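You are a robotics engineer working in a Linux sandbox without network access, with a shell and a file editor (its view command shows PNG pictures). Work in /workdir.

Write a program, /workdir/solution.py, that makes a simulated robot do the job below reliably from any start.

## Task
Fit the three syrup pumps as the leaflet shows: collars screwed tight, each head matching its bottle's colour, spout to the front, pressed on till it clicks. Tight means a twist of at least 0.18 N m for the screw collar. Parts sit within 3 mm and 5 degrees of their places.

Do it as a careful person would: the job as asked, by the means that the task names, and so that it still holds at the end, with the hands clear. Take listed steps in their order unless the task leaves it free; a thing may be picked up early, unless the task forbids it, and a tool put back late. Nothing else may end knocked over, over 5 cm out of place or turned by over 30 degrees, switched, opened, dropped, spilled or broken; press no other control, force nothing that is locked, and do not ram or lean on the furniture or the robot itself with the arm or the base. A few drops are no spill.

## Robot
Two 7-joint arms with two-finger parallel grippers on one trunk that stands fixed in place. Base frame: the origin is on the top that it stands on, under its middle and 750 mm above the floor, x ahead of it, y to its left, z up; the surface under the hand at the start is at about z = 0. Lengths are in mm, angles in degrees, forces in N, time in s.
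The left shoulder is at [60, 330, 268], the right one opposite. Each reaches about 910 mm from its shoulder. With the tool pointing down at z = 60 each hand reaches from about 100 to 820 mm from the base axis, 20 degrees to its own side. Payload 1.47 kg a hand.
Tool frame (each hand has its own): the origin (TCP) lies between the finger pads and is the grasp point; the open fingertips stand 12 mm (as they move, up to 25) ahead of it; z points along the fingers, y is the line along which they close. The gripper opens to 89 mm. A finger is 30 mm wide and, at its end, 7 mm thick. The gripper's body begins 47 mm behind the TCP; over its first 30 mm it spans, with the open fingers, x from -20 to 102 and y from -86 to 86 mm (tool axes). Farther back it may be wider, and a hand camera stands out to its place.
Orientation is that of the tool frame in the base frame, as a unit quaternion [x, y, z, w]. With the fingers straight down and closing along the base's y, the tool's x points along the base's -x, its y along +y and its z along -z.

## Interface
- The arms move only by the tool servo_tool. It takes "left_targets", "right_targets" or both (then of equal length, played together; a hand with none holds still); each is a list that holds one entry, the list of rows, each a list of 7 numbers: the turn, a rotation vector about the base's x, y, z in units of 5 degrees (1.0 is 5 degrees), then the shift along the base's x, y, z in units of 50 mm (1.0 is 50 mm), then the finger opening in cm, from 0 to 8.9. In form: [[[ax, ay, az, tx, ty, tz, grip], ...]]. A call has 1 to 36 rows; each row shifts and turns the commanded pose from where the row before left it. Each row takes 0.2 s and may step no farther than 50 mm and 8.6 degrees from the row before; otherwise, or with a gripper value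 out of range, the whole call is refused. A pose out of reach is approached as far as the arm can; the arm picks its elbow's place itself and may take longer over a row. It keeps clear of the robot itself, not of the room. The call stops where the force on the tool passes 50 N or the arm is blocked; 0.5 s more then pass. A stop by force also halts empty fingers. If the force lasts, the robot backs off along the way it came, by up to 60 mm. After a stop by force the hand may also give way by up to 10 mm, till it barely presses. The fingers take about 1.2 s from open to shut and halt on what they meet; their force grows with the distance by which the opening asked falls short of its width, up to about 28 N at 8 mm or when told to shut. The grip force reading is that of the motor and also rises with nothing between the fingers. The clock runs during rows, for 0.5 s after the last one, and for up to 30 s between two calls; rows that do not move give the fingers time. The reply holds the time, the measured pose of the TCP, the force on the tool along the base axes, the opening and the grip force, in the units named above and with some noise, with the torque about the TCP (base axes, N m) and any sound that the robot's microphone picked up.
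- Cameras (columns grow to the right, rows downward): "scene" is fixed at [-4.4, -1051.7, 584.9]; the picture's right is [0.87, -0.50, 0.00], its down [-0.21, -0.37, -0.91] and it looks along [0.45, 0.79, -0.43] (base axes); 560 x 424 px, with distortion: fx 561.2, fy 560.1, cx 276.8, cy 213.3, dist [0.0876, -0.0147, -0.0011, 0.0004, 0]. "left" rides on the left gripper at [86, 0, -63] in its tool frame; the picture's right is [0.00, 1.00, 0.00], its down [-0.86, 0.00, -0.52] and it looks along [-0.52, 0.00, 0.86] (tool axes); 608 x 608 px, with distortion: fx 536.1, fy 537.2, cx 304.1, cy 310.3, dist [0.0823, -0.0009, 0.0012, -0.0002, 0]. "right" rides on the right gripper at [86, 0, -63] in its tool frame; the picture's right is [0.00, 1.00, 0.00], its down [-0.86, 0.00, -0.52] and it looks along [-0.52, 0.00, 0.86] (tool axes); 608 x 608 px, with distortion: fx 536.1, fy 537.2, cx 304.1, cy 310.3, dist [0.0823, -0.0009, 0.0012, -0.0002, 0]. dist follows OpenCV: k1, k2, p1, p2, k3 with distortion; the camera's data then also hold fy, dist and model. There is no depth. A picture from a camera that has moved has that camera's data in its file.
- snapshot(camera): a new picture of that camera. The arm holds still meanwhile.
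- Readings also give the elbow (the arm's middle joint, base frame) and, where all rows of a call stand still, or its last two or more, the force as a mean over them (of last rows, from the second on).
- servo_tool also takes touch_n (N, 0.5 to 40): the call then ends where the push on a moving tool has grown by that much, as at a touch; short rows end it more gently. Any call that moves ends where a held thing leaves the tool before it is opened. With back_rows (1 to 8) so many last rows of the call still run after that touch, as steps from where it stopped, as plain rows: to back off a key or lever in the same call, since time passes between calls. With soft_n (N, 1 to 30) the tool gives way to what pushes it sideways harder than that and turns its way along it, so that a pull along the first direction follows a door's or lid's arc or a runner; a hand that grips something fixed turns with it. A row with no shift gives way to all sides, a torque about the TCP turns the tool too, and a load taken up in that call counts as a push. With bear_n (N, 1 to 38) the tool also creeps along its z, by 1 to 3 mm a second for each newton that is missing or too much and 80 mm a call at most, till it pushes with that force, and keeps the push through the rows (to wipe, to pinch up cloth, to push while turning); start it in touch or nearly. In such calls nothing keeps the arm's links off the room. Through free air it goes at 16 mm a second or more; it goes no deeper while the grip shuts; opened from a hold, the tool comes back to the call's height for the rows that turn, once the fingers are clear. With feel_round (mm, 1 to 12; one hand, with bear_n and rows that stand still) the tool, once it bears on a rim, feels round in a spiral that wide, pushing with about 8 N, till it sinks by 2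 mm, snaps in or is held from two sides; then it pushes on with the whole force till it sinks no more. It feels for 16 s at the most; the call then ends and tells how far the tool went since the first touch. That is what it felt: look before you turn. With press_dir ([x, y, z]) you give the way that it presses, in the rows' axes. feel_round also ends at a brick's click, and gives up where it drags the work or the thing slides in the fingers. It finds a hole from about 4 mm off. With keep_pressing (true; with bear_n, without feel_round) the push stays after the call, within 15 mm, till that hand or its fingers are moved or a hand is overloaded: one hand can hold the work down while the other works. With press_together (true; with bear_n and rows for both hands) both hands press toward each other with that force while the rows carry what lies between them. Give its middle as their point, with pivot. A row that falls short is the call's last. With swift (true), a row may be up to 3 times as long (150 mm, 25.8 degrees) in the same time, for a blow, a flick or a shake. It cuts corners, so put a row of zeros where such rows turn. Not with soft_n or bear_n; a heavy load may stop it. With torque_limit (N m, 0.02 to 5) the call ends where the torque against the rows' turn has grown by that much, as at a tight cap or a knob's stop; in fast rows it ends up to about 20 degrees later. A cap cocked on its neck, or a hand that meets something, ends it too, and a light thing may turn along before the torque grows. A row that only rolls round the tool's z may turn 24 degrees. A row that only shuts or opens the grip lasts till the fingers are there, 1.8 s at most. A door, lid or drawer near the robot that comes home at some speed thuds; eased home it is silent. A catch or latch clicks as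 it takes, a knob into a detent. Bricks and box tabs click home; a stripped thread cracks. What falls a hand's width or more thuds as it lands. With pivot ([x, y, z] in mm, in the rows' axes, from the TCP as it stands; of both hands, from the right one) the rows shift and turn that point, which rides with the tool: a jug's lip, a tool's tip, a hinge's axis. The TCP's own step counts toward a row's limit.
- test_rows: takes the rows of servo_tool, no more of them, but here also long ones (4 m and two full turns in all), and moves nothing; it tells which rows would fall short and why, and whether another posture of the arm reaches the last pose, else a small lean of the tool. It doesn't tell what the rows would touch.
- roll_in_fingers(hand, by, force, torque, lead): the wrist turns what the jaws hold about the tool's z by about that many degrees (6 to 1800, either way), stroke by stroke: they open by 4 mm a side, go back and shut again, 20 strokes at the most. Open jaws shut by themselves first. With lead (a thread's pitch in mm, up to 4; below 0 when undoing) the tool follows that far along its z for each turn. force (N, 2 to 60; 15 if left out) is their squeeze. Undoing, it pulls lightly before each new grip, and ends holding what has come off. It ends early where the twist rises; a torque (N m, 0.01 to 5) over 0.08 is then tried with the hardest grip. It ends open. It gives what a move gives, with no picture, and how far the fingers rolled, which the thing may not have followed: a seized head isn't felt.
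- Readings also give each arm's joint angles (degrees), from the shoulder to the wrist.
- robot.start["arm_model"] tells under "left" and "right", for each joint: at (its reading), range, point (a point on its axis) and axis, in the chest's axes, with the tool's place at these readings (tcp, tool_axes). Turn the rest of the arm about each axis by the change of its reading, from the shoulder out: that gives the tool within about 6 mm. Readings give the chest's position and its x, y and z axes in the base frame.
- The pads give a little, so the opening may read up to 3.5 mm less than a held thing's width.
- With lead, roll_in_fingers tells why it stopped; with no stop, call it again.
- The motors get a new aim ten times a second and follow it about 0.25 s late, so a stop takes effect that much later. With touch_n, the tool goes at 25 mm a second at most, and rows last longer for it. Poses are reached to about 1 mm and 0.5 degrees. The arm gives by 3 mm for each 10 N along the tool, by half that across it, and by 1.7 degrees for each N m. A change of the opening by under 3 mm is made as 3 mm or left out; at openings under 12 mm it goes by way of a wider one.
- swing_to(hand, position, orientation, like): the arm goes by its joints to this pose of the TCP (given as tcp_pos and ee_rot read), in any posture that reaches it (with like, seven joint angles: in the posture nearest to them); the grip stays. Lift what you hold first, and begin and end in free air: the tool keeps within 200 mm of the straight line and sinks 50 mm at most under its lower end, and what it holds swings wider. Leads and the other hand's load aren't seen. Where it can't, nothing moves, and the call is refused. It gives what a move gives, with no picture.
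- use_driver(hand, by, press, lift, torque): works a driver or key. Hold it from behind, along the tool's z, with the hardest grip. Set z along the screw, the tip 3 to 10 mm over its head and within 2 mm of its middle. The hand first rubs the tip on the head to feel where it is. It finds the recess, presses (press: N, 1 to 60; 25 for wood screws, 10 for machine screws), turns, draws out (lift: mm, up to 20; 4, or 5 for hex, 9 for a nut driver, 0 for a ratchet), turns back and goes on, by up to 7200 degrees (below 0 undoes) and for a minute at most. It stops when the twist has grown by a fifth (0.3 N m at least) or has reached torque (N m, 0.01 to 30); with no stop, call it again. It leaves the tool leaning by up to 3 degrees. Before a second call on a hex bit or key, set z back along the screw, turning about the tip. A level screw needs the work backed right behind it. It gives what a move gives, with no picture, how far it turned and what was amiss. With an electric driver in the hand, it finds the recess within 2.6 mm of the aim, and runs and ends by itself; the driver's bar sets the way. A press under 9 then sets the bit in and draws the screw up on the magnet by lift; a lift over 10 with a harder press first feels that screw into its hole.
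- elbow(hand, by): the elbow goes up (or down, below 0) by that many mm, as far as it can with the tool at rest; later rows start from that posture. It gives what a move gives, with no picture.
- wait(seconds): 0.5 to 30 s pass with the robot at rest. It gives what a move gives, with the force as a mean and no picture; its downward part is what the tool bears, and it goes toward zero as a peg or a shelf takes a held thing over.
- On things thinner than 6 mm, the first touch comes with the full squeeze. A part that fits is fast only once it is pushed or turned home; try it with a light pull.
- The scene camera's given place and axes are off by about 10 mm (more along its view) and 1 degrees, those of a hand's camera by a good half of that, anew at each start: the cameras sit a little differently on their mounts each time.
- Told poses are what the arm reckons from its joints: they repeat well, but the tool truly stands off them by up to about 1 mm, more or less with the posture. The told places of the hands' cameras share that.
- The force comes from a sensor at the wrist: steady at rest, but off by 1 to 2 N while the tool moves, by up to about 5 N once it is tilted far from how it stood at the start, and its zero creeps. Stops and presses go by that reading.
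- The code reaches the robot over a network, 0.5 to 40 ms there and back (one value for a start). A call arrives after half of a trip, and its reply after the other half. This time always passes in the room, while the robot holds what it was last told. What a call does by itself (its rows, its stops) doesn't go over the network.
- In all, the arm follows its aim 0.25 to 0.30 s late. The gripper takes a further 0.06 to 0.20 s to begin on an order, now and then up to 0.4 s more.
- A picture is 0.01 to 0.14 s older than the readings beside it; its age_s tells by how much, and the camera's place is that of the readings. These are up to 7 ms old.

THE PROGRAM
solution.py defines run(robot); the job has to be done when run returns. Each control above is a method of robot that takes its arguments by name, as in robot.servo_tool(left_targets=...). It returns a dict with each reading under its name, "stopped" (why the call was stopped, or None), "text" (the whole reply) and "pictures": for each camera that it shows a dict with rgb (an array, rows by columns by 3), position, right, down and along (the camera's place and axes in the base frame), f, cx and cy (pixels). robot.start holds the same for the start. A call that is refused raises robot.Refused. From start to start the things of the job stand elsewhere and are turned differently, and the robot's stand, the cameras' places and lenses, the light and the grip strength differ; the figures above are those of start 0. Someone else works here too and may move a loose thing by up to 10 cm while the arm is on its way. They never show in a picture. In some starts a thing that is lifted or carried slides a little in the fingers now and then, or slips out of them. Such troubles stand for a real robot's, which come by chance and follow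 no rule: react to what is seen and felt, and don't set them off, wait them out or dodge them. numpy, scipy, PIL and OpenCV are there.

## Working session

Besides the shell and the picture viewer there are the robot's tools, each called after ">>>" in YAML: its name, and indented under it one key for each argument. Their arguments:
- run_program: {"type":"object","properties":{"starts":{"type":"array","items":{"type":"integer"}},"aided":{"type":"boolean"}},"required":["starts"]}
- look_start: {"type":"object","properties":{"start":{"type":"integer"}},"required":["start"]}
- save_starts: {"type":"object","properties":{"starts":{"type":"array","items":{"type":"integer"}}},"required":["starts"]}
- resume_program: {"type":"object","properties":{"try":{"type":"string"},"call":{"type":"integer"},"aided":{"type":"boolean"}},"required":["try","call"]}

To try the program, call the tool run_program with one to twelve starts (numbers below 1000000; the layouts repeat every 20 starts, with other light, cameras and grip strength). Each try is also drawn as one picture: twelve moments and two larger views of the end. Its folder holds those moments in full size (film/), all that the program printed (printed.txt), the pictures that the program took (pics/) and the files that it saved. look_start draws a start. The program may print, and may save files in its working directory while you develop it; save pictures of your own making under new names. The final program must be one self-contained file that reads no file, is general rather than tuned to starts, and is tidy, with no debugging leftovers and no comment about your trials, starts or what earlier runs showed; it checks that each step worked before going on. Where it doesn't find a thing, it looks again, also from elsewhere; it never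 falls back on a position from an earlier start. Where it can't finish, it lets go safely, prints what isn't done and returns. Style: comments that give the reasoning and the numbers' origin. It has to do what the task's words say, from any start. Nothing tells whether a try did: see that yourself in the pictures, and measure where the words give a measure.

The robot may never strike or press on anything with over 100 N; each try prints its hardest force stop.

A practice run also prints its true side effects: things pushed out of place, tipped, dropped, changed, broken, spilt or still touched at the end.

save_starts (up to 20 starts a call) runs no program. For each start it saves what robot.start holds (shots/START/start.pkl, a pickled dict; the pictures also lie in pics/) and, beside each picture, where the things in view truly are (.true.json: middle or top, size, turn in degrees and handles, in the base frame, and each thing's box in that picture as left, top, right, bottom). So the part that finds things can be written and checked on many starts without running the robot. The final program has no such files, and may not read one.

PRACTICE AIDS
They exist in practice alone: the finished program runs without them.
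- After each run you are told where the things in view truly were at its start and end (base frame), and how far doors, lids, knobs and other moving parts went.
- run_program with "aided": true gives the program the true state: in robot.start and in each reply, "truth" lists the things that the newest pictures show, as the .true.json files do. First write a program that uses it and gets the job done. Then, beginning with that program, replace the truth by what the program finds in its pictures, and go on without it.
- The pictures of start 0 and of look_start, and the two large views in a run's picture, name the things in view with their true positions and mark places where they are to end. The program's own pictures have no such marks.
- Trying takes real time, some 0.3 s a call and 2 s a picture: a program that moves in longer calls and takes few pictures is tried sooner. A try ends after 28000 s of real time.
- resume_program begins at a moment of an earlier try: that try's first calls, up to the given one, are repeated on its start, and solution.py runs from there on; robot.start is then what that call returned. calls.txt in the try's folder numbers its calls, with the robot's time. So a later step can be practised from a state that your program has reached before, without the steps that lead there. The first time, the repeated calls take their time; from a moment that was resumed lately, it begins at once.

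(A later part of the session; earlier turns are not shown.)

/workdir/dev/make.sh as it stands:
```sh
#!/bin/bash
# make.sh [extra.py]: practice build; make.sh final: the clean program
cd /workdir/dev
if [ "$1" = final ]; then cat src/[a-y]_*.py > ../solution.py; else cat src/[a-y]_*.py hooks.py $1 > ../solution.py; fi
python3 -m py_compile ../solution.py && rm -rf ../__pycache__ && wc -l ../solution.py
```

```bash
cd /workdir/dev; tail -n +271 src/f_job.py; cat hooks.py x_slip.py lg.sh
```

```text
        every 2 to 3 N, and bends sideways too, so each step also yields to the side load."""
        hand = self.hand
        for _ in range(25):
            load = hand.force - zero
            along = load @ axis
            step = 0.13 * (load - along * axis) - min(2, (force + 1 - along) / 3) * axis
            if 'snap' in hand.heard or along > force or hand.move(pose(step) @ hand.aim, rest=3):
                break

    def line_up(self, bottle):
        """Bring the held part to just over the bottle. Returns the pose that it is to go down to."""
        hand, station, kind = self.hand, self.station, self.station.held.kind
        T, _ = next(self.placings(kind, self.hold, self.width, bottle), (None, None))
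        if T is None:
            raise Trouble(f'the {kind.name} cannot be brought to its bottle in this grip')
        self.tried.append(T)
        seat = inv(station.rim(bottle)) @ T @ self.hold
        top = 0 if kind is PUMP else PUMP.surface[:, 2].max()
        meets = top - kind.surface[:, 2].min() - kind.home[2, 3]        # the first possible contact, over home
        self.travel(station.rim(bottle) @ seat @ up(meets + 60) @ inv(self.hold))
        for gap in (32, 4):     # the part hides what lies less than about 30 mm under it
            view = self.check_hold()
            station.track_rack([view])
            rim = refine(stack(station.fitted[bottle]), station.rim(bottle), [view], (1, 1, 0.4, 0.3, 0.3, 0))[0]
            T = rim @ seat @ up(meets + gap) @ inv(self.hold)
            hand.go(T, careful=True)
        hand.settle(T)
        return rim @ seat

    def put_on(self, bottle):
        """Lower the held part onto the bottle till it bears, and let go."""
        hand, kind = self.hand, self.station.held.kind
        home = self.line_up(bottle)
        axis, zero = home[:3, 2], hand.force

        def height():
            return (inv(home) @ hand.tool @ self.hold)[2, 3]

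        hand.heard = ''
        hand.move(pose(-axis * (height() + 2)) @ hand.aim, touch_n=4)
        # A pump's cone finds its own way. A collar or a head has only 1 mm of play, and catches on the
        # pump's flange or stem 12 to 15 mm over home; it is then tried round about that spot.
        caught, over = 30 if kind is PUMP else 11.2, pose(2.5 * axis) @ hand.aim
        for nudge in [*1.3 * circle(6), *2.6 * circle(9)]:
            if caught < height() < 20:
                hand.move(pose(2.5 * axis) @ hand.aim)
                hand.move(pose(nudge) @ over, rest=1)
                hand.move(pose(-axis * (height() + 2)) @ hand.aim, touch_n=4)
        if height() > caught:
            raise Trouble(f'the {kind.name} met something on its way down')
        if kind is HEAD:        # far enough onto the stem to stay there
            self.press(axis, zero, 15)
        self.relax(zero)
        self.release()

    # ------------------------------------------------------------ the leaflet's steps

    def seat_pump(self, bottle):
        """A pump only has to rest on the neck."""
        self.examine(PUMP, bottle)

    def reach_collar(self, collar, bottle):
        hand, (height, self.width) = self.hand, COLLAR.grips[0]
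        height += COLLAR.home[2, 3] + self.station.offset(collar, bottle)[2, 3] - 6 + fingertip(self.width)
        hand.set_grip(self.width + PLAY)
        self.travel(self.upright(bottle, height))
        hand.settle(self.upright(bottle, height))

    def twist_tight(self):
        """Turn the collar on till the twist is nearly twice the 0.18 N m asked for, which takes some
        12 degrees. Pressing down with about 10 N meanwhile keeps the rack from turning along."""
        hand, twist = self.hand, 0
        hand.move(hand.aim, rest=3)
        zero, unloaded = hand.force, hand.read('moment')
        hand.set_grip(0)
        hand.move(hand.aim @ up(5))
        for _ in range(25):
            if twist > TIGHT or hand.move(hand.aim @ spin(1.5), rest=3):
                break
            twist = (unloaded - hand.read('moment')) @ hand.tool[:3, 2]
        hand.move(hand.aim @ up(-5), rest=1)
        return twist > TIGHT

    def tighten_collar(self, bottle):
        self.reach_collar(self.examine(COLLAR, bottle), bottle)
        try:        # the thread has three turns, and up to one more passes before it catches
            tight = any(self.hand.roll(720) for _ in range(3)) and self.twist_tight()
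        finally:
            self.release()
        collar = self.examine(COLLAR, bottle)
        if tight and self.station.offset(collar, bottle)[2, 3] > 2.5:
            self.reach_collar(collar, bottle)
            self.hand.roll(-1260)
            self.release()
            raise Trouble('the collar jammed before it was down')
        if not tight:
            raise Trouble('the collar did not come tight')

    def turn_head(self, head, bottle, angle):
        hand = self.hand
        turns = [head.pose @ spin(share * angle) @ inv(head.pose) for share in (0, 0.5, 1)]
        for T, width in self.grips(head):
            if hand.joints_for(self.lifted(T), *(turn @ T for turn in turns)) is not None:
                zero = self.take(head, T, width)
                try:
                    self.relax(zero)
                    hand.go(head.pose @ spin(angle) @ inv(head.pose) @ hand.aim)
                    self.relax(zero)
                finally:
                    self.release()
                return
        raise Trouble('the head cannot be gripped to turn it')

    def click_head(self, head, bottle):
        """The pads slip at 29 N and a head may need up to 45, so the shut fingertips press on its top."""
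        hand, axis = self.hand, self.station.rim(bottle)[:3, 2]
        hand.set_grip(0)
        over = self.upright(bottle, HEAD.home[2, 3] + self.station.offset(head, bottle)[2, 3] + fingertip(0) + 5)
        self.travel(over)
        zero, hand.heard = hand.force, ''
        hand.move(over @ up(10), touch_n=3)
        self.press(axis, zero, 46)
        hand.move(over, rest=1)
        self.rise()
        hand.set_grip(60)

    def fasten_head(self, bottle):
        pressed = 'snap' in self.hand.heard
        for _ in range(7):
            head = self.examine(HEAD, bottle)
            off = self.station.offset(head, bottle)
            if abs(bearing(off[:3, 0])) > 2.5:
                self.turn_head(head, bottle, np.clip(-bearing(off[:3, 0]), -70, 70))
            elif off[2, 3] > 2 or not pressed:
                self.click_head(head, bottle)
                pressed = True
            else:
                return
        raise Trouble('the head does not go home')

    def shift(self, thing, bottle):
        """Move a part that is upside down or hemmed in, so that no grip takes it to its bottle."""
        for T, width in itertools.islice(self.grips(thing), 40):
            part = self.better_place(thing, inv(T) @ thing.pose, width, bottle)
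            if part is not None:
                tool = part @ inv(thing.pose) @ T
                self.pick(thing, T, width)
                self.set_down(tool @ self.hold)
                raise Trouble(f'the {thing.kind.name} had to be laid down elsewhere first')

    def drag(self, thing):
        """Where no grip fits, press the shut fingertips lightly on the part and draw it into the open."""
        hand, obstacles = self.hand, self.station.obstacles(thing)
        points, middle = carry(thing.pose, thing.kind.surface), thing.middle
        top = points[np.argmax(points[:, 2] - 0.3 * norm(points - middle, axis=1))]
        top[:2] = (top[:2] + middle[:2]) / 2
        centre = np.mean([place for places in self.station.places.values() for place in places], axis=0)

        def merit(way):
            # The hand can't point straight down within 250 mm of its shoulder.
            at = middle[:2] + way[:2]
            gaps = [min(room(points[::10] + share * way, obstacles), 50) for share in (0.2, 0.5, 1)]
            return sum(gaps) + min(norm(at - hand.shoulder[:2]), 270) - 0.1 * norm(at - centre)

        for way in sorted(60 * circle(12), key=merit, reverse=True)[:4]:
            options = []
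            for lean, side, yaw in itertools.product((0, 15, 30, 45), range(0, 360, 45), range(0, 360, 30)):
                turn = spin(side) @ downward(0, lean) @ spin(yaw)
                lowest = (*np.clip(-100 * turn[2, :2], (-15, -7), (15, 7)), fingertip(0))
                T = pose(top - carry(turn, lowest)) @ turn
                if (lean or not side) and room(carry(pose(way) @ T, hand_points(0)), obstacles) > 3:
                    options.append((0.3 * lean, T, thing.pose, -PLAY))
            for T, _ in self.workable(options, thing.kind, thing):
                if hand.joints_for(self.lifted(T), T, pose(way) @ T) is not None:
                    self.tried.append(T)
                    self.rise()
                    hand.set_grip(0)
                    self.travel(up(12) @ T)
                    hand.move(up(-8) @ T, touch_n=3)
                    hand.move(pose(way) @ hand.aim, bear_n=3, press_dir=[0, 0, -1], soft_n=8)
                    hand.go(up(20) @ hand.tool)
                    raise Trouble(f'the {thing.kind.name} had to be drawn into the open first')

    def deliver(self, kind, bottle):
        station = self.station
        things = [t for t in station.loose if t.kind is kind and t.colour in (None, bottle)]
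        if any(station.sits_on(thing, bottle) for thing in things):
            return
        # One that is caught on this bottle has to come off before any other can go on.
        things = ([thing for thing in things if station.bottle_under(thing) == bottle]
                  or [thing for thing in things if not any(station.sits_on(thing, other) for other in range(3))])
        plan = next(((thing, *grip) for thing in things for grip in self.plans(thing, bottle)), None)
        if not plan:
            for thing in things:
                self.shift(thing, bottle)
                if station.bottle_under(thing) is None:
                    self.drag(thing)
            raise Trouble(f'no {kind.name} is seen where the hand can take it')
        self.pick(*plan)
        self.put_on(bottle)

    def fit(self, kind, bottle):
        station, self.tried, self.hand.heard = self.station, [], ''
        fasten = {PUMP: self.seat_pump, COLLAR: self.tighten_collar, HEAD: self.fasten_head}[kind]
        for attempt in range(ATTEMPTS):
            try:
                if attempt or station.rack is None:
                    self.survey()
                self.deliver(kind, bottle)
                fasten(bottle)
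                station.loose = [thing for thing in station.loose if not station.sits_on(thing, bottle)]
                station.fitted[bottle] += 1
                return
            except Trouble as trouble:
                print(f'{COLOURS[bottle].capitalize()} bottle: {trouble}.')
                self.let_go()
        station.rack = None     # so the next step begins by looking

    def let_go(self):
        """Put back whatever is still held, and lift the hand clear."""
        for _ in range(3):
            if self.hand.opening < self.width - 4:
                self.station.held = None
            with contextlib.suppress(Trouble):
                if self.station.held:
                    self.set_down(self.station.held.pose)
                return self.rise()
        raise Trouble('the hand cannot get clear')

    def work(self):
        if not self.idle.swing(pose((250, 545, 400)) @ downward(180)):
            raise Trouble('the left arm cannot get out of the way')
        # The second round is for what had to be left in the first; there is more room by then.
        for _, (number, kind), bottle in itertools.product(range(2), enumerate(KINDS), range(3)):
            if self.station.fitted[bottle] == number:
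                self.fit(kind, bottle)
        self.let_go()


def run(robot):
    job = Job(robot)
    try:
        job.work()
    except Trouble as trouble:
        print(f'Stopped: {trouble}.')
    for colour, count in zip(COLOURS, job.station.fitted):
        if count < 3:
            print(f'Not done on the {colour} bottle: {", ".join(kind.name for kind in KINDS[count:])}.')


# ================= practice-only hooks (not in the final program) =================
import pickle, time, traceback, functools, sys
np.set_printoptions(precision=2, suppress=True, linewidth=200)
_run = run
_T0 = time.time()
_clock = [0]
_truth = [None]
_print = print
_LOG = sys.stdout if 'REPLAY' in globals() else open('log.txt', 'w')
def _log(*a): _print(f'[{_clock[0]:6.1f}|{time.time()-_T0:5.0f}]', *a, flush=True, file=_LOG)
def print(*a):
    if 'REPLAY' not in globals(): _print(*a)
    _log('>>>', *a)
def _P(T): return f'{T[:3,3]} {turn_of(T)}' if T is not None else 'None'
class _Rec:
    def __init__(s, r):
        s.r = r; s.start = r.start; s.Refused = r.Refused; s.log = [('start', {}, s.strip(r.start))]; s.pic = 0; s.n = 0
    def strip(s, rep):
        rep = dict(rep)
        if rep.get('pictures'):
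            rep['pictures'] = {k: {**v, 'rgb': cv2.imencode('.png', v['rgb'])[1]} for k, v in rep['pictures'].items()}
        return rep
    def __getattr__(s, name):
        def call(**kw):
            try: rep = getattr(s.r, name)(**kw)
            except s.Refused as e:
                s.log.append((name, kw, str(e))); _log('REFUSED', name, e); raise
            s.n += 1
            s.log.append((name, kw, s.strip(rep))); _clock[0] = rep.get('clock', _clock[0])
            if name == 'snapshot':
                s.pic += 1; _log(f'    pic {s.pic} (call {s.n})')
                if 'truth' in rep: _truth[0] = rep['truth']
            if name == 'test_rows' and 'short' in rep['text']: _log('  test_rows', rep['text'])
            if rep.get('heard') or rep.get('stopped') or name == 'roll_in_fingers':
                _log(f'  call {s.n}', name, 'heard', rep.get('heard'), 'stopped', str(rep.get('stopped'))[:60], rep.get('right_tcp_pos'), rep.get('right_contact_force'), 'w', rep.get('right_gripper_width'), rep.get('fingers rolled', ''), rep.get('strokes', ''))
            return rep
        return call
def _wrap(cls, name, show):
    if not hasattr(cls, name): print('no hook for', name); return
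    f = getattr(cls, name)
    @functools.wraps(f)
    def g(self, *a, **k):
        r = f(self, *a, **k); show(self, r, *a); return r
    setattr(cls, name, g)
def _near(at, word):
    ts = [t for t in (_truth[0] or []) if word(t['name'])]
    if not ts: return ''
    t = min(ts, key=lambda t: norm(np.subtract(t['centre'], at)))
    return f"| true {t['centre']} yaw {t['yaw']} tilt {t['tilt']}"
_WORD = {'pump': lambda n: 'pump' in n and 'head' not in n and 'holder' not in n, 'collar': lambda n: 'collar' in n, 'head': lambda n: 'head' in n}
def _T(x): return f"{x.kind.name} {x.colour} {x.pose[:3,3]} tilt {tilt_of(x.pose):.1f} yaw {bearing(x.pose[:3,0]):.1f} s {x.support:.2f} n {len(x.sightings)}"
def _show_station(S):
    _log('SURVEY rack', _P(S.rack), 'fitted', S.fitted)
    for x in S.loose: _log('    ', _T(x))
_wrap(Job, 'survey', lambda j, r, *a: _show_station(j.station))
_wrap(Station, 'calibrate', lambda s, r, h, v: _log('calibrate', round(r, 2), _P(inv(h.told_mount) @ h.mount)))
_wrap(Job, 'examine', lambda j, r, kind, b: _log('EXAMINE', kind.name, b, 'off', _P(j.station.offset(r, b)), round(r.support, 2), 'rack yaw %.1f' % bearing(j.station.rack[:3, 0]), _near(r.pose[:3, 3], _WORD[kind.name])))
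_wrap(Job, 'press', lambda j, r, axis, zero, f: _log('press:', f, j.hand.tool[:3, 3], 'F', j.hand.force - zero, j.hand.heard))
_wrap(Job, 'pick', lambda j, r, thing, T, w: _log('PICKED', _T(thing), 'w', j.hand.opening, 'tool z', j.hand.tool[:3, 2], j.hand.read('joint angles')))
_wrap(Job, 'line_up', lambda j, r, b: _log('lined up', b, 'off', _P(inv(r) @ j.hand.tool @ j.hold), 'tool z', j.hand.tool[:3, 2]))
_wrap(Job, 'turn_head', lambda j, r, h, b, a: _log('TURNED', b, round(a, 1)))
_wrap(Job, 'set_down', lambda j, r, p: _log('SET DOWN', _P(p)))
_locate = locate
def locate(shape, T, views, leeway, cover=()):
    r = _locate(shape, T, views, leeway, cover)
    _log(f'    locate[{sys._getframe(1).f_code.co_name}]', 'moved', _P(inv(T) @ r[0]), 'support', round(r[1], 2))
    if 'SHOW' in globals(): SHOW(sys._getframe(1).f_code.co_name, shape, r[0], views, cover)
    return r
_move = Hand.move
def _m(self, T, rest=0, **o):
    r = _move(self, T, rest, **o)
    if rest == 3: _log('      step', self.tool[:3, 3], 'F', self.force, 'M', self.read('moment'), self.reply.get('heard') or '')
    return r
Hand.move = _m
def run(robot):
    rec = _Rec(robot)
    try: _run(rec)
    except Exception: print(traceback.format_exc())
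    _log('END')
    if 'REPLAY' not in globals():
        b = pickle.dumps(rec.log)
        for i in range(0, len(b), 30000000): open(f'replay.{i // 30000000:02d}', 'wb').write(b[i:i + 30000000])

# ---- practice: let parts go at random points of their way
_RNG = [None]; _JOB = [None]; _BUDGET = [np.inf]; _DROPS = {}
P_DROP = {'pump': 0.35, 'collar': 0.5, 'head': 0.6}
_init = Job.__init__
def _i(self, robot):
    _init(self, robot); _JOB[0] = self
    _RNG[0] = np.random.default_rng(int(robot.start['pictures']['right']['f'] * 10 + robot.start['pictures']['left']['cx'] * 1000))
Job.__init__ = _i
_pick = Job.pick
def _p(self, thing, T, w):
    _BUDGET[0] = np.inf
    _pick(self, thing, T, w)
    key = (thing.kind.name, sum(self.station.fitted))
    if key not in _DROPS:
        _DROPS[key] = 1
        if _RNG[0].random() < P_DROP[thing.kind.name]: _BUDGET[0] = _RNG[0].uniform(0, 600)
Job.pick = _p
def _slip(self, T):
    job = _JOB[0]
    if not job.station.held or self is not job.hand: return
    d = norm(T[:3, 3] - self.aim[:3, 3])
    if d < 15: return
    if _BUDGET[0] > d: _BUDGET[0] -= d; return
    u = _BUDGET[0] / d; _BUDGET[0] = np.inf
    way = unit(T[:3, 3] - self.aim[:3, 3])
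    _m(self, pose(way * u * d) @ self.aim)
    _log('DROP', job.station.held.kind.name, self.tool[:3, 3])
    self.grip = job.width + 6
    try: _m(self, pose(way * min(40, (1 - u) * d)) @ self.aim, rest=6)
    except Trouble: pass
    _m(self, up(10) @ self.aim); self.grip = 0; _m(self, self.aim)
    raise Trouble('TEST the part slipped out of the fingers')
def _m2(self, T, rest=0, **o):
    _slip(self, T); return _m(self, T, rest, **o)
Hand.move = _m2
_swing = Hand.swing
def _s(self, T):
    _slip(self, T); return _swing(self, T)
Hand.swing = _s
_snap = Hand.snapshot; _SEEN = {}
def _sn(self):
    v = _snap(self)
    for t in _truth[0] or []:
        if ('pump' in t['name'] and 'holder' not in t['name'] or 'collar' in t['name']): _SEEN[(t['name'], tuple(np.round(np.array(t['centre']) / 8)))] = t
    return v
Hand.snapshot = _sn
_survey = Job.survey
def _sv(self):
    _SEEN.clear(); _survey(self)
    for t in _SEEN.values():
        if abs(t['tilt']) > 8 or t['centre'][2] < 16: _log('   TRUE', t['name'], t['centre'], t['yaw'], t['tilt'])
Job.survey = _sv
ATTEMPTS = 6
#!/bin/bash
# lg.sh run from to : log lines between these sim times
awk -v a=$2 -v b=$3 '{t=substr($0,2,6)+0; if (t>=a && t<=b) print}' /workdir/runs/$1/log.txt | grep -v "      step" | sed 's/|[ 0-9]*\]/]/; s/stopped stopped in row/row/; s/(right hand): the force on the tool//' | tr -s ' ' | cut -c1-${4:-175}
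```

```bash
cd /workdir/dev; cp -r src src_v5; ./make.sh x_slip.py
```

```text
1569 ../solution.py
```

>>> run_program:
  starts: [41,42,47,48,50,118]
  aided: true

```text
start 41: the program ran to its end; ended at 2190 s after 1131 calls; force stops 0; side effects: none; picture: runs/023_start41/film.png
truly, at the start (base frame, mm): syrup rack middle [420.0, -102.0, 76.0], turned 87.0 degrees; syrup pump middle [267.0, 134.0, 92.0], turned -92.0 degrees; syrup pump middle [337.0, 132.0, 92.0], turned -92.0 degrees; syrup pump middle [407.0, 130.0, 92.0], turned -92.0 degrees; screw collar middle [253.0, -15.0, 18.0], turned -1.0 degrees; pump head middle [303.0, -328.0, 21.0], turned -72.0 degrees; screw collar middle [235.0, -95.0, 18.0], turned -92.0 degrees; pump head middle [214.0, -308.0, 21.0], turned -127.0 degrees; screw collar middle [233.0, -175.0, 18.0], turned -92.0 degrees; pump head middle [403.0, -341.0, 21.0], turned -32.0 degrees; pump holder middle [337.0, 132.0, 36.0], turned -92.0 degrees; short blue board middle [310.0, -97.0, 4.0], turned -92.0 degrees; leaflet middle [585.0, -420.0, 133.0], turned -90.0 degrees
truly, at the end (base frame, mm): syrup rack middle [421.0, -102.0, 76.0], turned 87.0 degrees; syrup pump middle [425.0, -7.0, 105.0], turned -95.0 degrees; syrup pump middle [420.0, -102.0, 105.0], turned -63.0 degrees; syrup pump middle [416.0, -197.0, 105.0], turned -102.0 degrees; screw collar middle [416.0, -197.0, 140.0], turned -12.0 degrees; pump head middle [435.0, -197.0, 186.0], turned 88.0 degrees; screw collar middle [421.0, -102.0, 140.0], turned -105.0 degrees; pump head middle [439.0, -103.0, 186.0], turned 89.0 degrees; screw collar middle [425.0, -7.0, 140.0], turned -98.0 degrees; pump head middle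 [443.0, -8.0, 186.0], turned 88.0 degrees; pump holder middle [337.0, 132.0, 36.0], turned -92.0 degrees; short blue board middle [311.0, -97.0, 4.0], turned -92.0 degrees
Red bottle: TEST the part slipped out of the fingers.
Yellow bottle: TEST the part slipped out of the fingers.
Yellow bottle: TEST the part slipped out of the fingers.
Green bottle: TEST the part slipped out of the fingers.
Green bottle: the right arm cannot reach [  50. -106.   93.].
Green bottle: the right arm cannot reach [  65. -112.   30.].
Yellow bottle: TEST the part slipped out of the fingers.
Yellow bottle: the head is not as it was seen.
Yellow bottle: the head is not as it was seen.
Green bottle: TEST the part slipped out of the fingers.

start 42: the program ran to its end; ended at 1692 s after 853 calls; force stops 0; side effects: head green is still touched; picture: runs/023_start42/film.png
truly, at the start (base frame, mm): syrup rack middle [393.0, -13.0, 76.0], turned 76.0 degrees; syrup pump middle [271.0, 225.0, 92.0], turned -90.0 degrees; syrup pump middle [341.0, 224.0, 92.0], turned -90.0 degrees; syrup pump middle [411.0, 224.0, 92.0], turned -90.0 degrees; screw collar middle [245.0, 75.0, 18.0], turned -90.0 degrees; pump head middle [319.0, -237.0, 21.0], turned -70.0 degrees; screw collar middle [238.0, -56.0, 18.0], turned 46.0 degrees; pump head middle [229.0, -219.0, 21.0], turned -125.0 degrees; screw collar middle [233.0, -125.0, 18.0], turned -47.0 degrees; pump head middle [419.0, -247.0, 21.0], turned -30.0 degrees; pump holder middle [341.0, 224.0, 36.0], turned -90.0 degrees; short blue board middle [320.0, -5.0, 4.0], turned -90.0 degrees; leaflet middle [585.0, -320.0, 133.0], turned -90.0 degrees
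truly, at the end (base frame, mm): syrup rack middle [393.0, -13.0, 76.0], turned 76.0 degrees; syrup pump middle [415.0, 80.0, 105.0], turned -90.0 degrees; syrup pump middle [370.0, -104.0, 105.0], turned -94.0 degrees; syrup pump middle [393.0, -12.0, 105.0], turned -76.0 degrees; screw collar middle [416.0, 80.0, 140.0], turned -137.0 degrees; pump head middle [389.0, -109.0, 186.0], turned 76.0 degrees; screw collar middle [393.0, -13.0, 140.0], turned 32.0 degrees; pump head middle [412.0, -16.0, 186.0], turned 77.0 degrees; screw collar middle [370.0, -105.0, 140.0], turned 11.0 degrees; pump head middle [414.0, -251.0, 23.0], turned -31.0 degrees; leaflet middle [585.0, -320.0, 133.0], turned -90.0 degrees; short blue board middle [320.0, -5.0, 4.0], turned -90.0 degrees
Red bottle: TEST the part slipped out of the fingers.
Yellow bottle: TEST the part slipped out of the fingers.
Yellow bottle: TEST the part slipped out of the fingers.
Green bottle: TEST the part slipped out of the fingers.
Yellow bottle: TEST the part slipped out of the fingers.
Yellow bottle: the head had to be laid down elsewhere first.
Green bottle: TEST the part slipped out of the fingers.
Stopped: the hand cannot get clear.
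Not done on the green bottle: head.

start 47: the program ran to its end; ended at 3662 s after 1734 calls; force stops 1, the hardest at 50 N; side effects: none; picture: runs/023_start47/film.png
truly, at the start (base frame, mm): syrup rack middle [386.0, -132.0, 76.0], turned 81.0 degrees; syrup pump middle [265.0, 130.0, 92.0], turned -90.0 degrees; syrup pump middle [335.0, 130.0, 92.0], turned -90.0 degrees; syrup pump middle [405.0, 130.0, 92.0], turned -90.0 degrees; screw collar middle [240.0, -20.0, 18.0], turned -90.0 degrees; pump head middle [337.0, -332.0, 21.0], turned 159.0 degrees; screw collar middle [227.0, -118.0, 18.0], turned -139.0 degrees; pump head middle [226.0, -314.0, 21.0], turned -125.0 degrees; screw collar middle [248.0, -217.0, 18.0], turned -49.0 degrees; pump head middle [416.0, -341.0, 21.0], turned -30.0 degrees; pump holder middle [335.0, 130.0, 36.0], turned -90.0 degrees; short blue board middle [315.0, -100.0, 4.0], turned -90.0 degrees
truly, at the end (base frame, mm): syrup rack middle [387.0, -131.0, 76.0], turned 81.0 degrees; syrup pump middle [387.0, -132.0, 105.0], turned -75.0 degrees; syrup pump middle [402.0, -37.0, 105.0], turned 28.0 degrees; syrup pump middle [372.0, -225.0, 105.0], turned -45.0 degrees; screw collar middle [387.0, -131.0, 140.0], turned -127.0 degrees; pump head middle [391.0, -228.0, 186.0], turned 82.0 degrees; screw collar middle [371.0, -225.0, 140.0], turned -155.0 degrees; pump head middle [212.0, -136.0, 17.0], turned -140.0 degrees; screw collar middle [402.0, -38.0, 140.0], turned -122.0 degrees; pump head middle [421.0, -41.0, 186.0], turned 81.0 degrees; short blue board middle [315.0, -100.0, 4.0], turned -90.0 degrees; pump holder middle [335.0, 130.0, 36.0], turned -90.0 degrees
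Red bottle: TEST the part slipped out of the fingers.
Yellow bottle: TEST the part slipped out of the fingers.
Green bottle: the pump had to be drawn into the open first.
Green bottle: the pump had to be drawn into the open first.
Green bottle: the pump had to be drawn into the open first.
Green bottle: the pump had to be drawn into the open first.
Yellow bottle: TEST the part slipped out of the fingers.
Green bottle: TEST the part slipped out of the fingers.
Red bottle: the right hand was held up at [ 336. -356.   57.].
Red bottle: the head had to be drawn into the open first.
Yellow bottle: TEST the part slipped out of the fingers.
Yellow bottle: the head is not as it was seen.
Yellow bottle: the head had to be laid down elsewhere first.
Yellow bottle: the part slipped out of the fingers.
Yellow bottle: the right arm cannot reach [109.  17.  40.].
Yellow bottle: the right arm cannot reach [111.  16.  39.].
Yellow bottle: the right arm cannot reach [109.  17.  40.].
Yellow bottle: the right arm cannot reach [112.  15.  38.].
Yellow bottle: the head had to be laid down elsewhere first.
Yellow bottle: the arm found no way to [ 370. -121.  292.].
Yellow bottle: the arm found no way to [ 371. -122.  291.].
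Yellow bottle: the head had to be laid down elsewhere first.
Not done on the yellow bottle: head.

start 48: the program ran to its end; ended at 1936 s after 1007 calls; force stops 1, the hardest at 50 N; side effects: none; picture: runs/023_start48/film.png
truly, at the start (base frame, mm): syrup rack middle [380.0, -100.0, 76.0], turned -90.0 degrees; syrup pump middle [265.0, 130.0, 92.0], turned -90.0 degrees; syrup pump middle [335.0, 130.0, 92.0], turned -90.0 degrees; syrup pump middle [405.0, 130.0, 92.0], turned -90.0 degrees; screw collar middle [240.0, -20.0, 18.0], turned -90.0 degrees; pump head middle [315.0, -331.0, 21.0], turned -70.0 degrees; screw collar middle [240.0, -100.0, 18.0], turned -90.0 degrees; pump head middle [226.0, -314.0, 21.0], turned -125.0 degrees; screw collar middle [259.0, -182.0, 18.0], turned 175.0 degrees; pump head middle [412.0, -336.0, 21.0], turned 146.0 degrees; leaflet middle [585.0, -420.0, 133.0], turned -90.0 degrees; pump holder middle [335.0, 130.0, 36.0], turned -90.0 degrees; short blue board middle [315.0, -100.0, 4.0], turned -90.0 degrees
truly, at the end (base frame, mm): syrup rack middle [380.0, -100.0, 76.0], turned -90.0 degrees; syrup pump middle [381.0, -5.0, 105.0], turned -94.0 degrees; syrup pump middle [380.0, -194.0, 105.0], turned -123.0 degrees; syrup pump middle [380.0, -99.0, 105.0], turned -121.0 degrees; screw collar middle [380.0, -100.0, 140.0], turned -118.0 degrees; pump head middle [362.0, -5.0, 186.0], turned -90.0 degrees; screw collar middle [381.0, -5.0, 140.0], turned -97.0 degrees; pump head middle [361.0, -99.0, 186.0], turned -91.0 degrees; screw collar middle [380.0, -195.0, 140.0], turned 111.0 degrees; pump head middle [361.0, -194.0, 185.0], turned -91.0 degrees; short blue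 board middle [315.0, -100.0, 4.0], turned -90.0 degrees; leaflet middle [585.0, -420.0, 133.0], turned -90.0 degrees; pump holder middle [335.0, 130.0, 36.0], turned -90.0 degrees
Red bottle: TEST the part slipped out of the fingers.
Yellow bottle: TEST the part slipped out of the fingers.
Yellow bottle: TEST the part slipped out of the fingers.
Green bottle: TEST the part slipped out of the fingers.
Yellow bottle: TEST the part slipped out of the fingers.
Yellow bottle: the head is not as it was seen.
Yellow bottle: the head had to be laid down elsewhere first.

start 50: the program ran to its end; ended at 2158 s after 1072 calls; force stops 0; side effects: none; picture: runs/023_start50/film.png
truly, at the start (base frame, mm): syrup rack middle [361.0, -102.0, 76.0], turned -92.0 degrees; syrup pump middle [252.0, 131.0, 92.0], turned -92.0 degrees; syrup pump middle [322.0, 129.0, 92.0], turned -92.0 degrees; syrup pump middle [392.0, 127.0, 92.0], turned -92.0 degrees; screw collar middle [223.0, -18.0, 18.0], turned -92.0 degrees; pump head middle [289.0, -331.0, 21.0], turned -72.0 degrees; screw collar middle [221.0, -98.0, 18.0], turned -92.0 degrees; pump head middle [200.0, -311.0, 21.0], turned -127.0 degrees; pump head middle [389.0, -344.0, 21.0], turned -32.0 degrees; pump holder middle [322.0, 129.0, 36.0], turned -92.0 degrees; short blue board middle [296.0, -100.0, 4.0], turned -92.0 degrees; leaflet middle [582.0, -431.0, 133.0], turned -90.0 degrees
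truly, at the end (base frame, mm): syrup rack middle [361.0, -101.0, 76.0], turned -92.0 degrees; syrup pump middle [361.0, -101.0, 105.0], turned -105.0 degrees; syrup pump middle [364.0, -6.0, 105.0], turned -94.0 degrees; syrup pump middle [358.0, -197.0, 105.0], turned -95.0 degrees; screw collar middle [361.0, -101.0, 140.0], turned -130.0 degrees; pump head middle [342.0, -100.0, 186.0], turned -93.0 degrees; screw collar middle [358.0, -196.0, 140.0], turned 169.0 degrees; pump head middle [339.0, -195.0, 186.0], turned -94.0 degrees; short blue board middle [296.0, -100.0, 4.0], turned -92.0 degrees; leaflet middle [582.0, -431.0, 133.0], turned -90.0 degrees; pump holder middle [323.0, 130.0, 36.0], turned -92.0 degrees
Yellow bottle: TEST the part slipped out of the fingers.
Yellow bottle: TEST the part slipped out of the fingers.
Green bottle: TEST the part slipped out of the fingers.
Yellow bottle: TEST the part slipped out of the fingers.
Yellow bottle: the head had to be laid down elsewhere first.
Yellow bottle: the arm found no way to [341. -98. 309.].
Yellow bottle: the arm found no way to [342. -99. 309.].
Yellow bottle: the head had to be laid down elsewhere first.

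start 118: the program ran to its end; ended at 3041 s after 1455 calls; force stops 1, the hardest at 50 N; side effects: none; picture: runs/023_start118/film.png
truly, at the start (base frame, mm): syrup rack middle [367.0, -204.0, 76.0], turned -91.0 degrees; syrup pump middle [256.0, 28.0, 92.0], turned -91.0 degrees; syrup pump middle [326.0, 27.0, 92.0], turned -91.0 degrees; syrup pump middle [396.0, 25.0, 92.0], turned -91.0 degrees; screw collar middle [228.0, -121.0, 18.0], turned -91.0 degrees; pump head middle [317.0, -443.0, 21.0], turned -138.0 degrees; screw collar middle [227.0, -201.0, 18.0], turned -91.0 degrees; pump head middle [208.0, -415.0, 21.0], turned -126.0 degrees; screw collar middle [223.0, -262.0, 18.0], turned 165.0 degrees; pump head middle [398.0, -446.0, 21.0], turned -31.0 degrees; leaflet middle [577.0, -503.0, 133.0], turned -91.0 degrees; pump holder middle [326.0, 27.0, 36.0], turned -91.0 degrees; short blue board middle [302.0, -203.0, 4.0], turned -91.0 degrees
truly, at the end (base frame, mm): syrup rack middle [367.0, -204.0, 76.0], turned -91.0 degrees; syrup pump middle [367.0, -204.0, 105.0], turned -123.0 degrees; syrup pump middle [365.0, -299.0, 105.0], turned -21.0 degrees; syrup pump middle [369.0, -109.0, 105.0], turned -94.0 degrees; screw collar middle [369.0, -109.0, 140.0], turned -84.0 degrees; pump head middle [351.0, -108.0, 186.0], turned -92.0 degrees; screw collar middle [365.0, -299.0, 140.0], turned 5.0 degrees; pump head middle [348.0, -203.0, 186.0], turned -93.0 degrees; screw collar middle [367.0, -204.0, 140.0], turned -106.0 degrees; pump head middle [346.0, -298.0, 186.0], turned -91.0 degrees; short blue board middle [302.0, -203.0, 4.0], turned -91.0 degrees; leaflet middle [577.0, -503.0, 133.0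], turned -91.0 degrees; pump holder middle [327.0, 28.0, 36.0], turned -92.0 degrees
Yellow bottle: TEST the part slipped out of the fingers.
Green bottle: the pump had to be drawn into the open first.
Green bottle: the pump had to be drawn into the open first.
Green bottle: the pump had to be drawn into the open first.
Green bottle: the arm found no way to [122.  17. 287.].
Green bottle: the right arm cannot reach [131.  13.  89.].
Green bottle: the arm found no way to [122.  17. 287.].
Red bottle: TEST the part slipped out of the fingers.
Yellow bottle: TEST the part slipped out of the fingers.
Red bottle: TEST the part slipped out of the fingers.
Red bottle: the head had to be laid down elsewhere first.
Green bottle: the arm found no way to [122.  17. 287.].
Green bottle: the right arm cannot reach [131.  14.  90.].
Green bottle: the arm found no way to [122.  17. 287.].
Green bottle: TEST the part slipped out of the fingers.
Green bottle: the right arm cannot reach [124.  13.  90.].
```

```bash
cd /workdir/dev; for r in 41 42 47 48 50 118; do echo "== $r"; grep -h -E ">>>|REFUSED|test_rows|DROP|TRUE|SET DOWN" ../runs/023_start$r/log.txt | sed 's/|[ 0-9]*\]/]/' | tr -s ' ' | cut -c1-330; done
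```

```text
== 41
[ 85.9] DROP pump [ 415.9 -197.3 344.8]
[ 89.7] >>> Red bottle: TEST the part slipped out of the fingers.
[ 168.9] DROP pump [336.8 131.4 257.3]
[ 172.8] >>> Yellow bottle: TEST the part slipped out of the fingers.
[ 572.0] DROP collar [235.1 -94.8 207.8]
[ 576.4] >>> Yellow bottle: TEST the part slipped out of the fingers.
[ 849.1] DROP collar [ 230.5 -172.2 251.6]
[ 853.5] >>> Green bottle: TEST the part slipped out of the fingers.
[ 922.6] TRUE screw collar [65.0, -115.0, 10.0] -92.0 0
[ 957.3] test_rows right hand would fall short: row 3, 4, 5, 6, 7 (row 3: the arm would meet the robot's body; short by 14.0 mm and 0.0 degrees; another posture of the arm reaches the last pose)
[ 957.3] >>> Green bottle: the right arm cannot reach [ 50. -106. 93.].
[1026.8] TRUE screw collar [65.0, -115.0, 10.0] -92.0 0
[1069.8] test_rows right hand would fall short: row 3 (row 3: the arm would meet the robot's body; short by 12.0 mm and 0.0 degrees; no clear posture reaches the last pose from here; it does with the tool turned by [-3.0, 14.0, -3.0] degrees about the base axes)
[1069.8] >>> Green bottle: the right arm cannot reach [ 65. -112. 30.].
[1138.1] TRUE screw collar [65.0, -115.0, 10.0] -92.0 0
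[1507.5] DROP head [ 233.6 -326. 125.1]
[1511.7] >>> Yellow bottle: TEST the part slipped out of the fingers.
[1547.0] TRUE pump head [297.0, -417.0, 13.0] 90.0 0
[1579.2] >>> Yellow bottle: the head is not as it was seen.
[1613.8] TRUE pump head [297.0, -417.0, 13.0] 90.0 0
[1642.0] >>> Yellow bottle: the head is not as it was seen.
[1705.3] TRUE pump head [297.0, -417.0, 13.0] 90.0 0
[1936.0] DROP head [422.7 -7.3 226.3]
[1940.0] >>> Green bottle: TEST the part slipped out of the fingers.
[2002.0] TRUE pump head [536.0, 74.0, 9.0] -49.0 80
== 42
[ 88.3] DROP pump [ 370.3 -105.3 348.8]
[ 92.3] >>> Red bottle: TEST the part slipped out of the fingers.
[ 172.7] DROP pump [406.1 223.8 259.8]
[ 176.7] >>> Yellow bottle: TEST the part slipped out of the fingers.
[ 555.5] DROP collar [238.7 -55.8 209.1]
[ 559.9] >>> Yellow bottle: TEST the part slipped out of the fingers.
[ 826.5] DROP collar [244.9 74.6 249.1]
[ 830.9] >>> Green bottle: TEST the part slipped out of the fingers.
[1202.9] DROP head [ 248.9 -230.6 126.9]
[1207.1] >>> Yellow bottle: TEST the part slipped out of the fingers.
[1274.7] TRUE pump head [352.0, -256.0, 21.0] -122.0 180
[1351.8] SET DOWN [239.99 -59.91 21.56] [80.3 66.43 75.23]
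[1351.8] >>> Yellow bottle: the head had to be laid down elsewhere first.
[1417.3] TRUE pump head [225.0, -37.0, 17.0] 131.0 80
[1645.0] DROP head [417.2 77.4 221.5]
[1649.0] >>> Green bottle: TEST the part slipped out of the fingers.
[1692.2] >>> Stopped: the hand cannot get clear.
[1692.2] >>> Not done on the green bottle: head.
== 47
[ 86.1] DROP pump [ 369.4 -203.5 350.7]
[ 90.0] >>> Red bottle: TEST the part slipped out of the fingers.
[ 153.4] TRUE syrup pump [360.0, -324.0, 24.0] 38.0 91
[ 153.4] TRUE pump head [336.0, -328.0, 18.0] 161.0 17
[ 264.8] DROP pump [264.9 130.5 257.9]
[ 269.1] >>> Yellow bottle: TEST the part slipped out of the fingers.
[ 338.5] TRUE syrup pump [360.0, -324.0, 24.0] 38.0 91
[ 338.5] TRUE pump head [336.0, -328.0, 18.0] 161.0 17
[ 448.2] >>> Green bottle: the pump had to be drawn into the open first.
[ 522.7] TRUE syrup pump [360.0, -324.0, 24.0] 38.0 91
[ 522.7] TRUE pump head [336.0, -328.0, 18.0] 161.0 17
[ 571.8] >>> Green bottle: the pump had to be drawn into the open first.
[ 642.6] TRUE syrup pump [361.0, -323.0, 24.0] 38.0 91
[ 642.6] TRUE pump head [336.0, -328.0, 18.0] 161.0 17
[ 691.4] >>> Green bottle: the pump had to be drawn into the open first.
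[ 765.8] TRUE syrup pump [369.0, -329.0, 21.0] 31.0 87
[ 765.8] TRUE pump head [344.0, -335.0, 17.0] 136.0 80
[ 815.7] >>> Green bottle: the pump had to be drawn into the open first.
[ 890.5] TRUE syrup pump [385.0, -340.0, 19.0] 18.0 85
[ 890.5] TRUE pump head [343.0, -337.0, 17.0] 139.0 80
[1194.6] DROP collar [239.8 -19.8 209.1]
[1199.0] >>> Yellow bottle: TEST the part slipped out of the fingers.
[1275.0] TRUE pump head [343.0, -337.0, 17.0] 139.0 80
[1524.8] DROP collar [ 243.2 -208. 254.3]
[1529.3] >>> Green bottle: TEST the part slipped out of the fingers.
[1597.9] TRUE pump head [343.0, -336.0, 17.0] 139.0 80
[1829.3] >>> Red bottle: the right hand was held up at [ 336. -356. 57.].
[1890.4] TRUE pump head [343.0, -336.0, 17.0] 139.0 80
[1940.2] >>> Red bottle: the head had to be drawn into the open first.
[2003.6] TRUE pump head [359.0, -363.0, 17.0] 91.0 80
[2204.2] DROP head [ 308. -331.7 127.4]
[2208.4] >>> Yellow bottle: TEST the part slipped out of the fingers.
[2242.9] TRUE pump head [406.0, -426.0, 14.0] -146.0 165
[2266.3] >>> Yellow bottle: the head is not as it was seen.
[2331.0] TRUE pump head [406.0, -426.0, 14.0] -146.0 165
[2409.9] SET DOWN [238.48 -39.85 30.78] [52.76 82.51 49.24]
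[2409.9] >>> Yellow bottle: the head had to be laid down elsewhere first.
[2475.2] TRUE pump head [219.0, -22.0, 17.0] 126.0 80
[2531.9] >>> Yellow bottle: the part slipped out of the fingers.
[2593.0] TRUE pump head [135.0, 18.0, 13.0] -53.0 180
[2638.2] test_rows right hand would fall short: row 1, 2, 3 (row 1: the arm would meet the robot's body; short by 13.0 mm and 0.0 degrees; no clear posture reaches the last pose from here; it does with the tool turned by [2.0, 12.0, -8.0] degrees about the base axes)
[2638.2] >>> Yellow bottle: the right arm cannot reach [109. 17. 40.].
[2703.1] TRUE pump head [135.0, 18.0, 13.0] -53.0 180
[2747.1] test_rows right hand would fall short: row 2, 3 (row 2: the arm would meet the robot's body; short by 22.0 mm and 1.0 degrees; another posture of the arm reaches the last pose)
[2747.1] >>> Yellow bottle: the right arm cannot reach [111. 16. 39.].
[2814.6] TRUE pump head [135.0, 18.0, 13.0] -53.0 180
[2991.9] test_rows right hand would fall short: row 1, 2, 3 (row 1: the arm would meet the robot's body; short by 13.0 mm and 0.0 degrees; no clear posture reaches the last pose from here; it does with the tool turned by [2.0, 12.0, -8.0] degrees about the base axes)
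[2991.9] >>> Yellow bottle: the right arm cannot reach [109. 17. 40.].
[3057.2] TRUE pump head [135.0, 18.0, 13.0] -53.0 180
[3101.1] test_rows right hand would fall short: row 2, 3 (row 2: the arm would meet the robot's body; short by 22.0 mm and 1.0 degrees; another posture of the arm reaches the last pose)
[3101.1] >>> Yellow bottle: the right arm cannot reach [112. 15. 38.].
[3161.8] TRUE pump head [135.0, 18.0, 13.0] -53.0 180
[3238.9] SET DOWN [239.54 -39.86 21.9 ] [64.42 76.5 60.36]
[3238.9] >>> Yellow bottle: the head had to be laid down elsewhere first.
[3305.2] TRUE pump head [224.0, -22.0, 17.0] 131.0 80
[3360.4] REFUSED swing_to it found no way there; nothing moved
[3363.2] REFUSED swing_to it found no way there; nothing moved
[3363.2] >>> Yellow bottle: the arm found no way to [ 370. -121. 292.].
[3382.3] SET DOWN [237.13 -39.77 23.33] [54.12 67.65 65.97]
[3441.8] TRUE pump head [222.0, -23.0, 17.0] 131.0 80
[3497.4] REFUSED swing_to it found no way there; nothing moved
[3500.2] REFUSED swing_to it found no way there; nothing moved
[3500.2] >>> Yellow bottle: the arm found no way to [ 371. -122. 291.].
[3519.3] SET DOWN [234.2 -41.38 22.79] [54.63 67.51 66. ]
[3584.8] TRUE pump head [221.0, -24.0, 17.0] 132.0 80
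[3660.0] SET DOWN [ 229.88 -121.05 25.6 ] [-15.83 120.73 117.56]
[3660.0] >>> Yellow bottle: the head had to be laid down elsewhere first.
[3662.2] >>> Not done on the yellow bottle: head.
== 48
[ 94.8] DROP pump [379.6 -4.2 196. ]
[ 99.0] >>> Red bottle: TEST the part slipped out of the fingers.
[ 119.1] SET DOWN [264.83 129.73 129.98] [-0.01 -0.06 0. ]
[ 249.8] DROP pump [334.3 129. 256.9]
[ 254.1] >>> Yellow bottle: TEST the part slipped out of the fingers.
[ 633.7] DROP collar [239.8 -20.4 207.8]
[ 638.2] >>> Yellow bottle: TEST the part slipped out of the fingers.
[ 916.1] DROP collar [ 258.3 -182.1 249.5]
[ 920.4] >>> Green bottle: TEST the part slipped out of the fingers.
[1311.6] DROP head [ 245.2 -331.1 125.4]
[1315.9] >>> Yellow bottle: TEST the part slipped out of the fingers.
[1352.1] TRUE pump head [327.0, -435.0, 13.0] -135.0 180
[1376.0] >>> Yellow bottle: the head is not as it was seen.
[1438.7] TRUE pump head [327.0, -435.0, 13.0] -135.0 180
[1517.9] SET DOWN [239.63 -99.95 21.34] [64.76 76.95 60.29]
[1517.9] >>> Yellow bottle: the head had to be laid down elsewhere first.
[1583.6] TRUE pump head [224.0, -82.0, 17.0] 131.0 80
== 50
[ 141.5] DROP pump [252.8 131.2 257.9]
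[ 145.8] >>> Yellow bottle: TEST the part slipped out of the fingers.
[ 535.9] DROP collar [ 216.3 -175.5 211.3]
[ 540.1] >>> Yellow bottle: TEST the part slipped out of the fingers.
[ 802.9] DROP collar [ 214.4 -175.4 251.7]
[ 807.4] >>> Green bottle: TEST the part slipped out of the fingers.
[1209.1] DROP head [ 220.8 -327.4 127.5]
[1213.4] >>> Yellow bottle: TEST the part slipped out of the fingers.
[1275.7] TRUE pump head [283.0, -447.0, 13.0] -169.0 180
[1355.0] SET DOWN [219.65 -99.7 20.81] [93.23 55.85 87.17]
[1355.0] >>> Yellow bottle: the head had to be laid down elsewhere first.
[1420.6] TRUE pump head [203.0, -73.0, 17.0] 135.0 80
[1476.0] REFUSED swing_to it found no way there; nothing moved
[1478.8] REFUSED swing_to it found no way there; nothing moved
[1478.8] >>> Yellow bottle: the arm found no way to [341. -98. 309.].
[1498.0] SET DOWN [217.16 -90.29 24.06] [51.8 70.98 68.57]
[1560.3] TRUE pump head [202.0, -73.0, 17.0] 135.0 80
[1616.0] REFUSED swing_to it found no way there; nothing moved
[1618.8] REFUSED swing_to it found no way there; nothing moved
[1618.8] >>> Yellow bottle: the arm found no way to [342. -99. 309.].
[1638.0] SET DOWN [215.06 -90.92 23.11] [52.14 69.92 69.29]
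[1703.7] TRUE pump head [202.0, -73.0, 17.0] 135.0 80
[1761.0] REFUSED swing_to it found no way there; nothing moved
[1786.3] SET DOWN [ 219.52 -101.09 27.04] [ 45.04 -107.63 -122.87]
[1786.3] >>> Yellow bottle: the head had to be laid down elsewhere first.
[1854.4] TRUE pump head [210.0, -121.0, 17.0] -110.0 80
== 118
[ 143.9] DROP pump [326.5 26.4 256.4]
[ 148.1] >>> Yellow bottle: TEST the part slipped out of the fingers.
[ 214.2] TRUE syrup pump [389.0, -38.0, 19.0] 79.0 84
[ 319.2] >>> Green bottle: the pump had to be drawn into the open first.
[ 390.9] TRUE syrup pump [355.0, -36.0, 19.0] 74.0 85
[ 439.3] >>> Green bottle: the pump had to be drawn into the open first.
[ 510.7] TRUE syrup pump [303.0, -34.0, 19.0] 74.0 85
[ 560.0] >>> Green bottle: the pump had to be drawn into the open first.
[ 636.1] TRUE syrup pump [259.0, -31.0, 19.0] 72.0 85
[ 667.9] REFUSED swing_to it found no way there; nothing moved
[ 671.8] REFUSED swing_to it found no way there; nothing moved
[ 671.8] >>> Green bottle: the arm found no way to [122. 17. 287.].
[ 743.3] TRUE syrup pump [259.0, -31.0, 19.0] 72.0 85
[ 778.5] test_rows right hand would fall short: row 4, 5, 6, 7, 8 (row 4: the arm would meet the robot's body; short by 18.0 mm and 0.0 degrees; another posture of the arm reaches the last pose)
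[ 778.5] >>> Green bottle: the right arm cannot reach [131. 13. 89.].
[ 848.3] TRUE syrup pump [259.0, -31.0, 19.0] 72.0 85
[ 880.0] REFUSED swing_to it found no way there; nothing moved
[ 882.3] REFUSED swing_to it found no way there; nothing moved
[ 882.3] >>> Green bottle: the arm found no way to [122. 17. 287.].
[ 956.2] TRUE syrup pump [259.0, -31.0, 19.0] 72.0 85
[1017.8] DROP collar [ 367.5 -109.5 269.4]
[1022.0] >>> Red bottle: TEST the part slipped out of the fingers.
[1095.4] TRUE syrup pump [259.0, -31.0, 19.0] 72.0 85
[1288.0] DROP collar [ 223.5 -252.8 212.8]
[1292.4] >>> Yellow bottle: TEST the part slipped out of the fingers.
[1363.5] TRUE syrup pump [259.0, -31.0, 19.0] 72.0 85
[1612.5] DROP head [ 328.9 -456.9 257. ]
[1616.5] >>> Red bottle: TEST the part slipped out of the fingers.
[1683.3] TRUE syrup pump [259.0, -31.0, 19.0] 72.0 85
[1683.3] TRUE pump head [388.0, -473.0, 18.0] 11.0 89
[1762.4] SET DOWN [ 230.21 -119.84 21.27] [88.96 6.87 -6.94]
[1762.4] >>> Red bottle: the head had to be laid down elsewhere first.
[1825.2] TRUE syrup pump [259.0, -31.0, 19.0] 72.0 85
[1825.2] TRUE pump head [249.0, -106.0, 17.0] 39.0 80
[2167.5] REFUSED swing_to it found no way there; nothing moved
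[2171.5] REFUSED swing_to it found no way there; nothing moved
[2171.5] >>> Green bottle: the arm found no way to [122. 17. 287.].
[2231.0] TRUE syrup pump [259.0, -31.0, 19.0] 72.0 85
[2266.0] test_rows right hand would fall short: row 4, 5, 6, 7, 8 (row 4: the arm would meet the robot's body; short by 9.0 mm and 0.0 degrees; another posture of the arm reaches the last pose)
[2266.0] >>> Green bottle: the right arm cannot reach [131. 14. 90.].
[2324.6] TRUE syrup pump [259.0, -31.0, 19.0] 72.0 85
[2356.4] REFUSED swing_to it found no way there; nothing moved
[2358.8] REFUSED swing_to it found no way there; nothing moved
[2358.8] >>> Green bottle: the arm found no way to [122. 17. 287.].
[2421.1] TRUE syrup pump [259.0, -31.0, 19.0] 72.0 85
[2476.5] DROP pump [180.8 -3.9 127.7]
[2480.6] >>> Green bottle: TEST the part slipped out of the fingers.
[2546.6] TRUE syrup pump [252.0, -30.0, 19.0] 73.0 85
[2581.8] test_rows right hand would fall short: row 3, 4, 5, 6, 7, 8 (row 3: the arm would meet the robot's body; short by 18.0 mm and 0.0 degrees; no clear posture reaches the last pose from here; it does with the tool turned by [-10.0, 3.0, -11.0] degrees about the base axes)
[2581.8] >>> Green bottle: the right arm cannot reach [124. 13. 90.].
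[2641.9] TRUE syrup pump [252.0, -30.0, 19.0] 73.0 85
```

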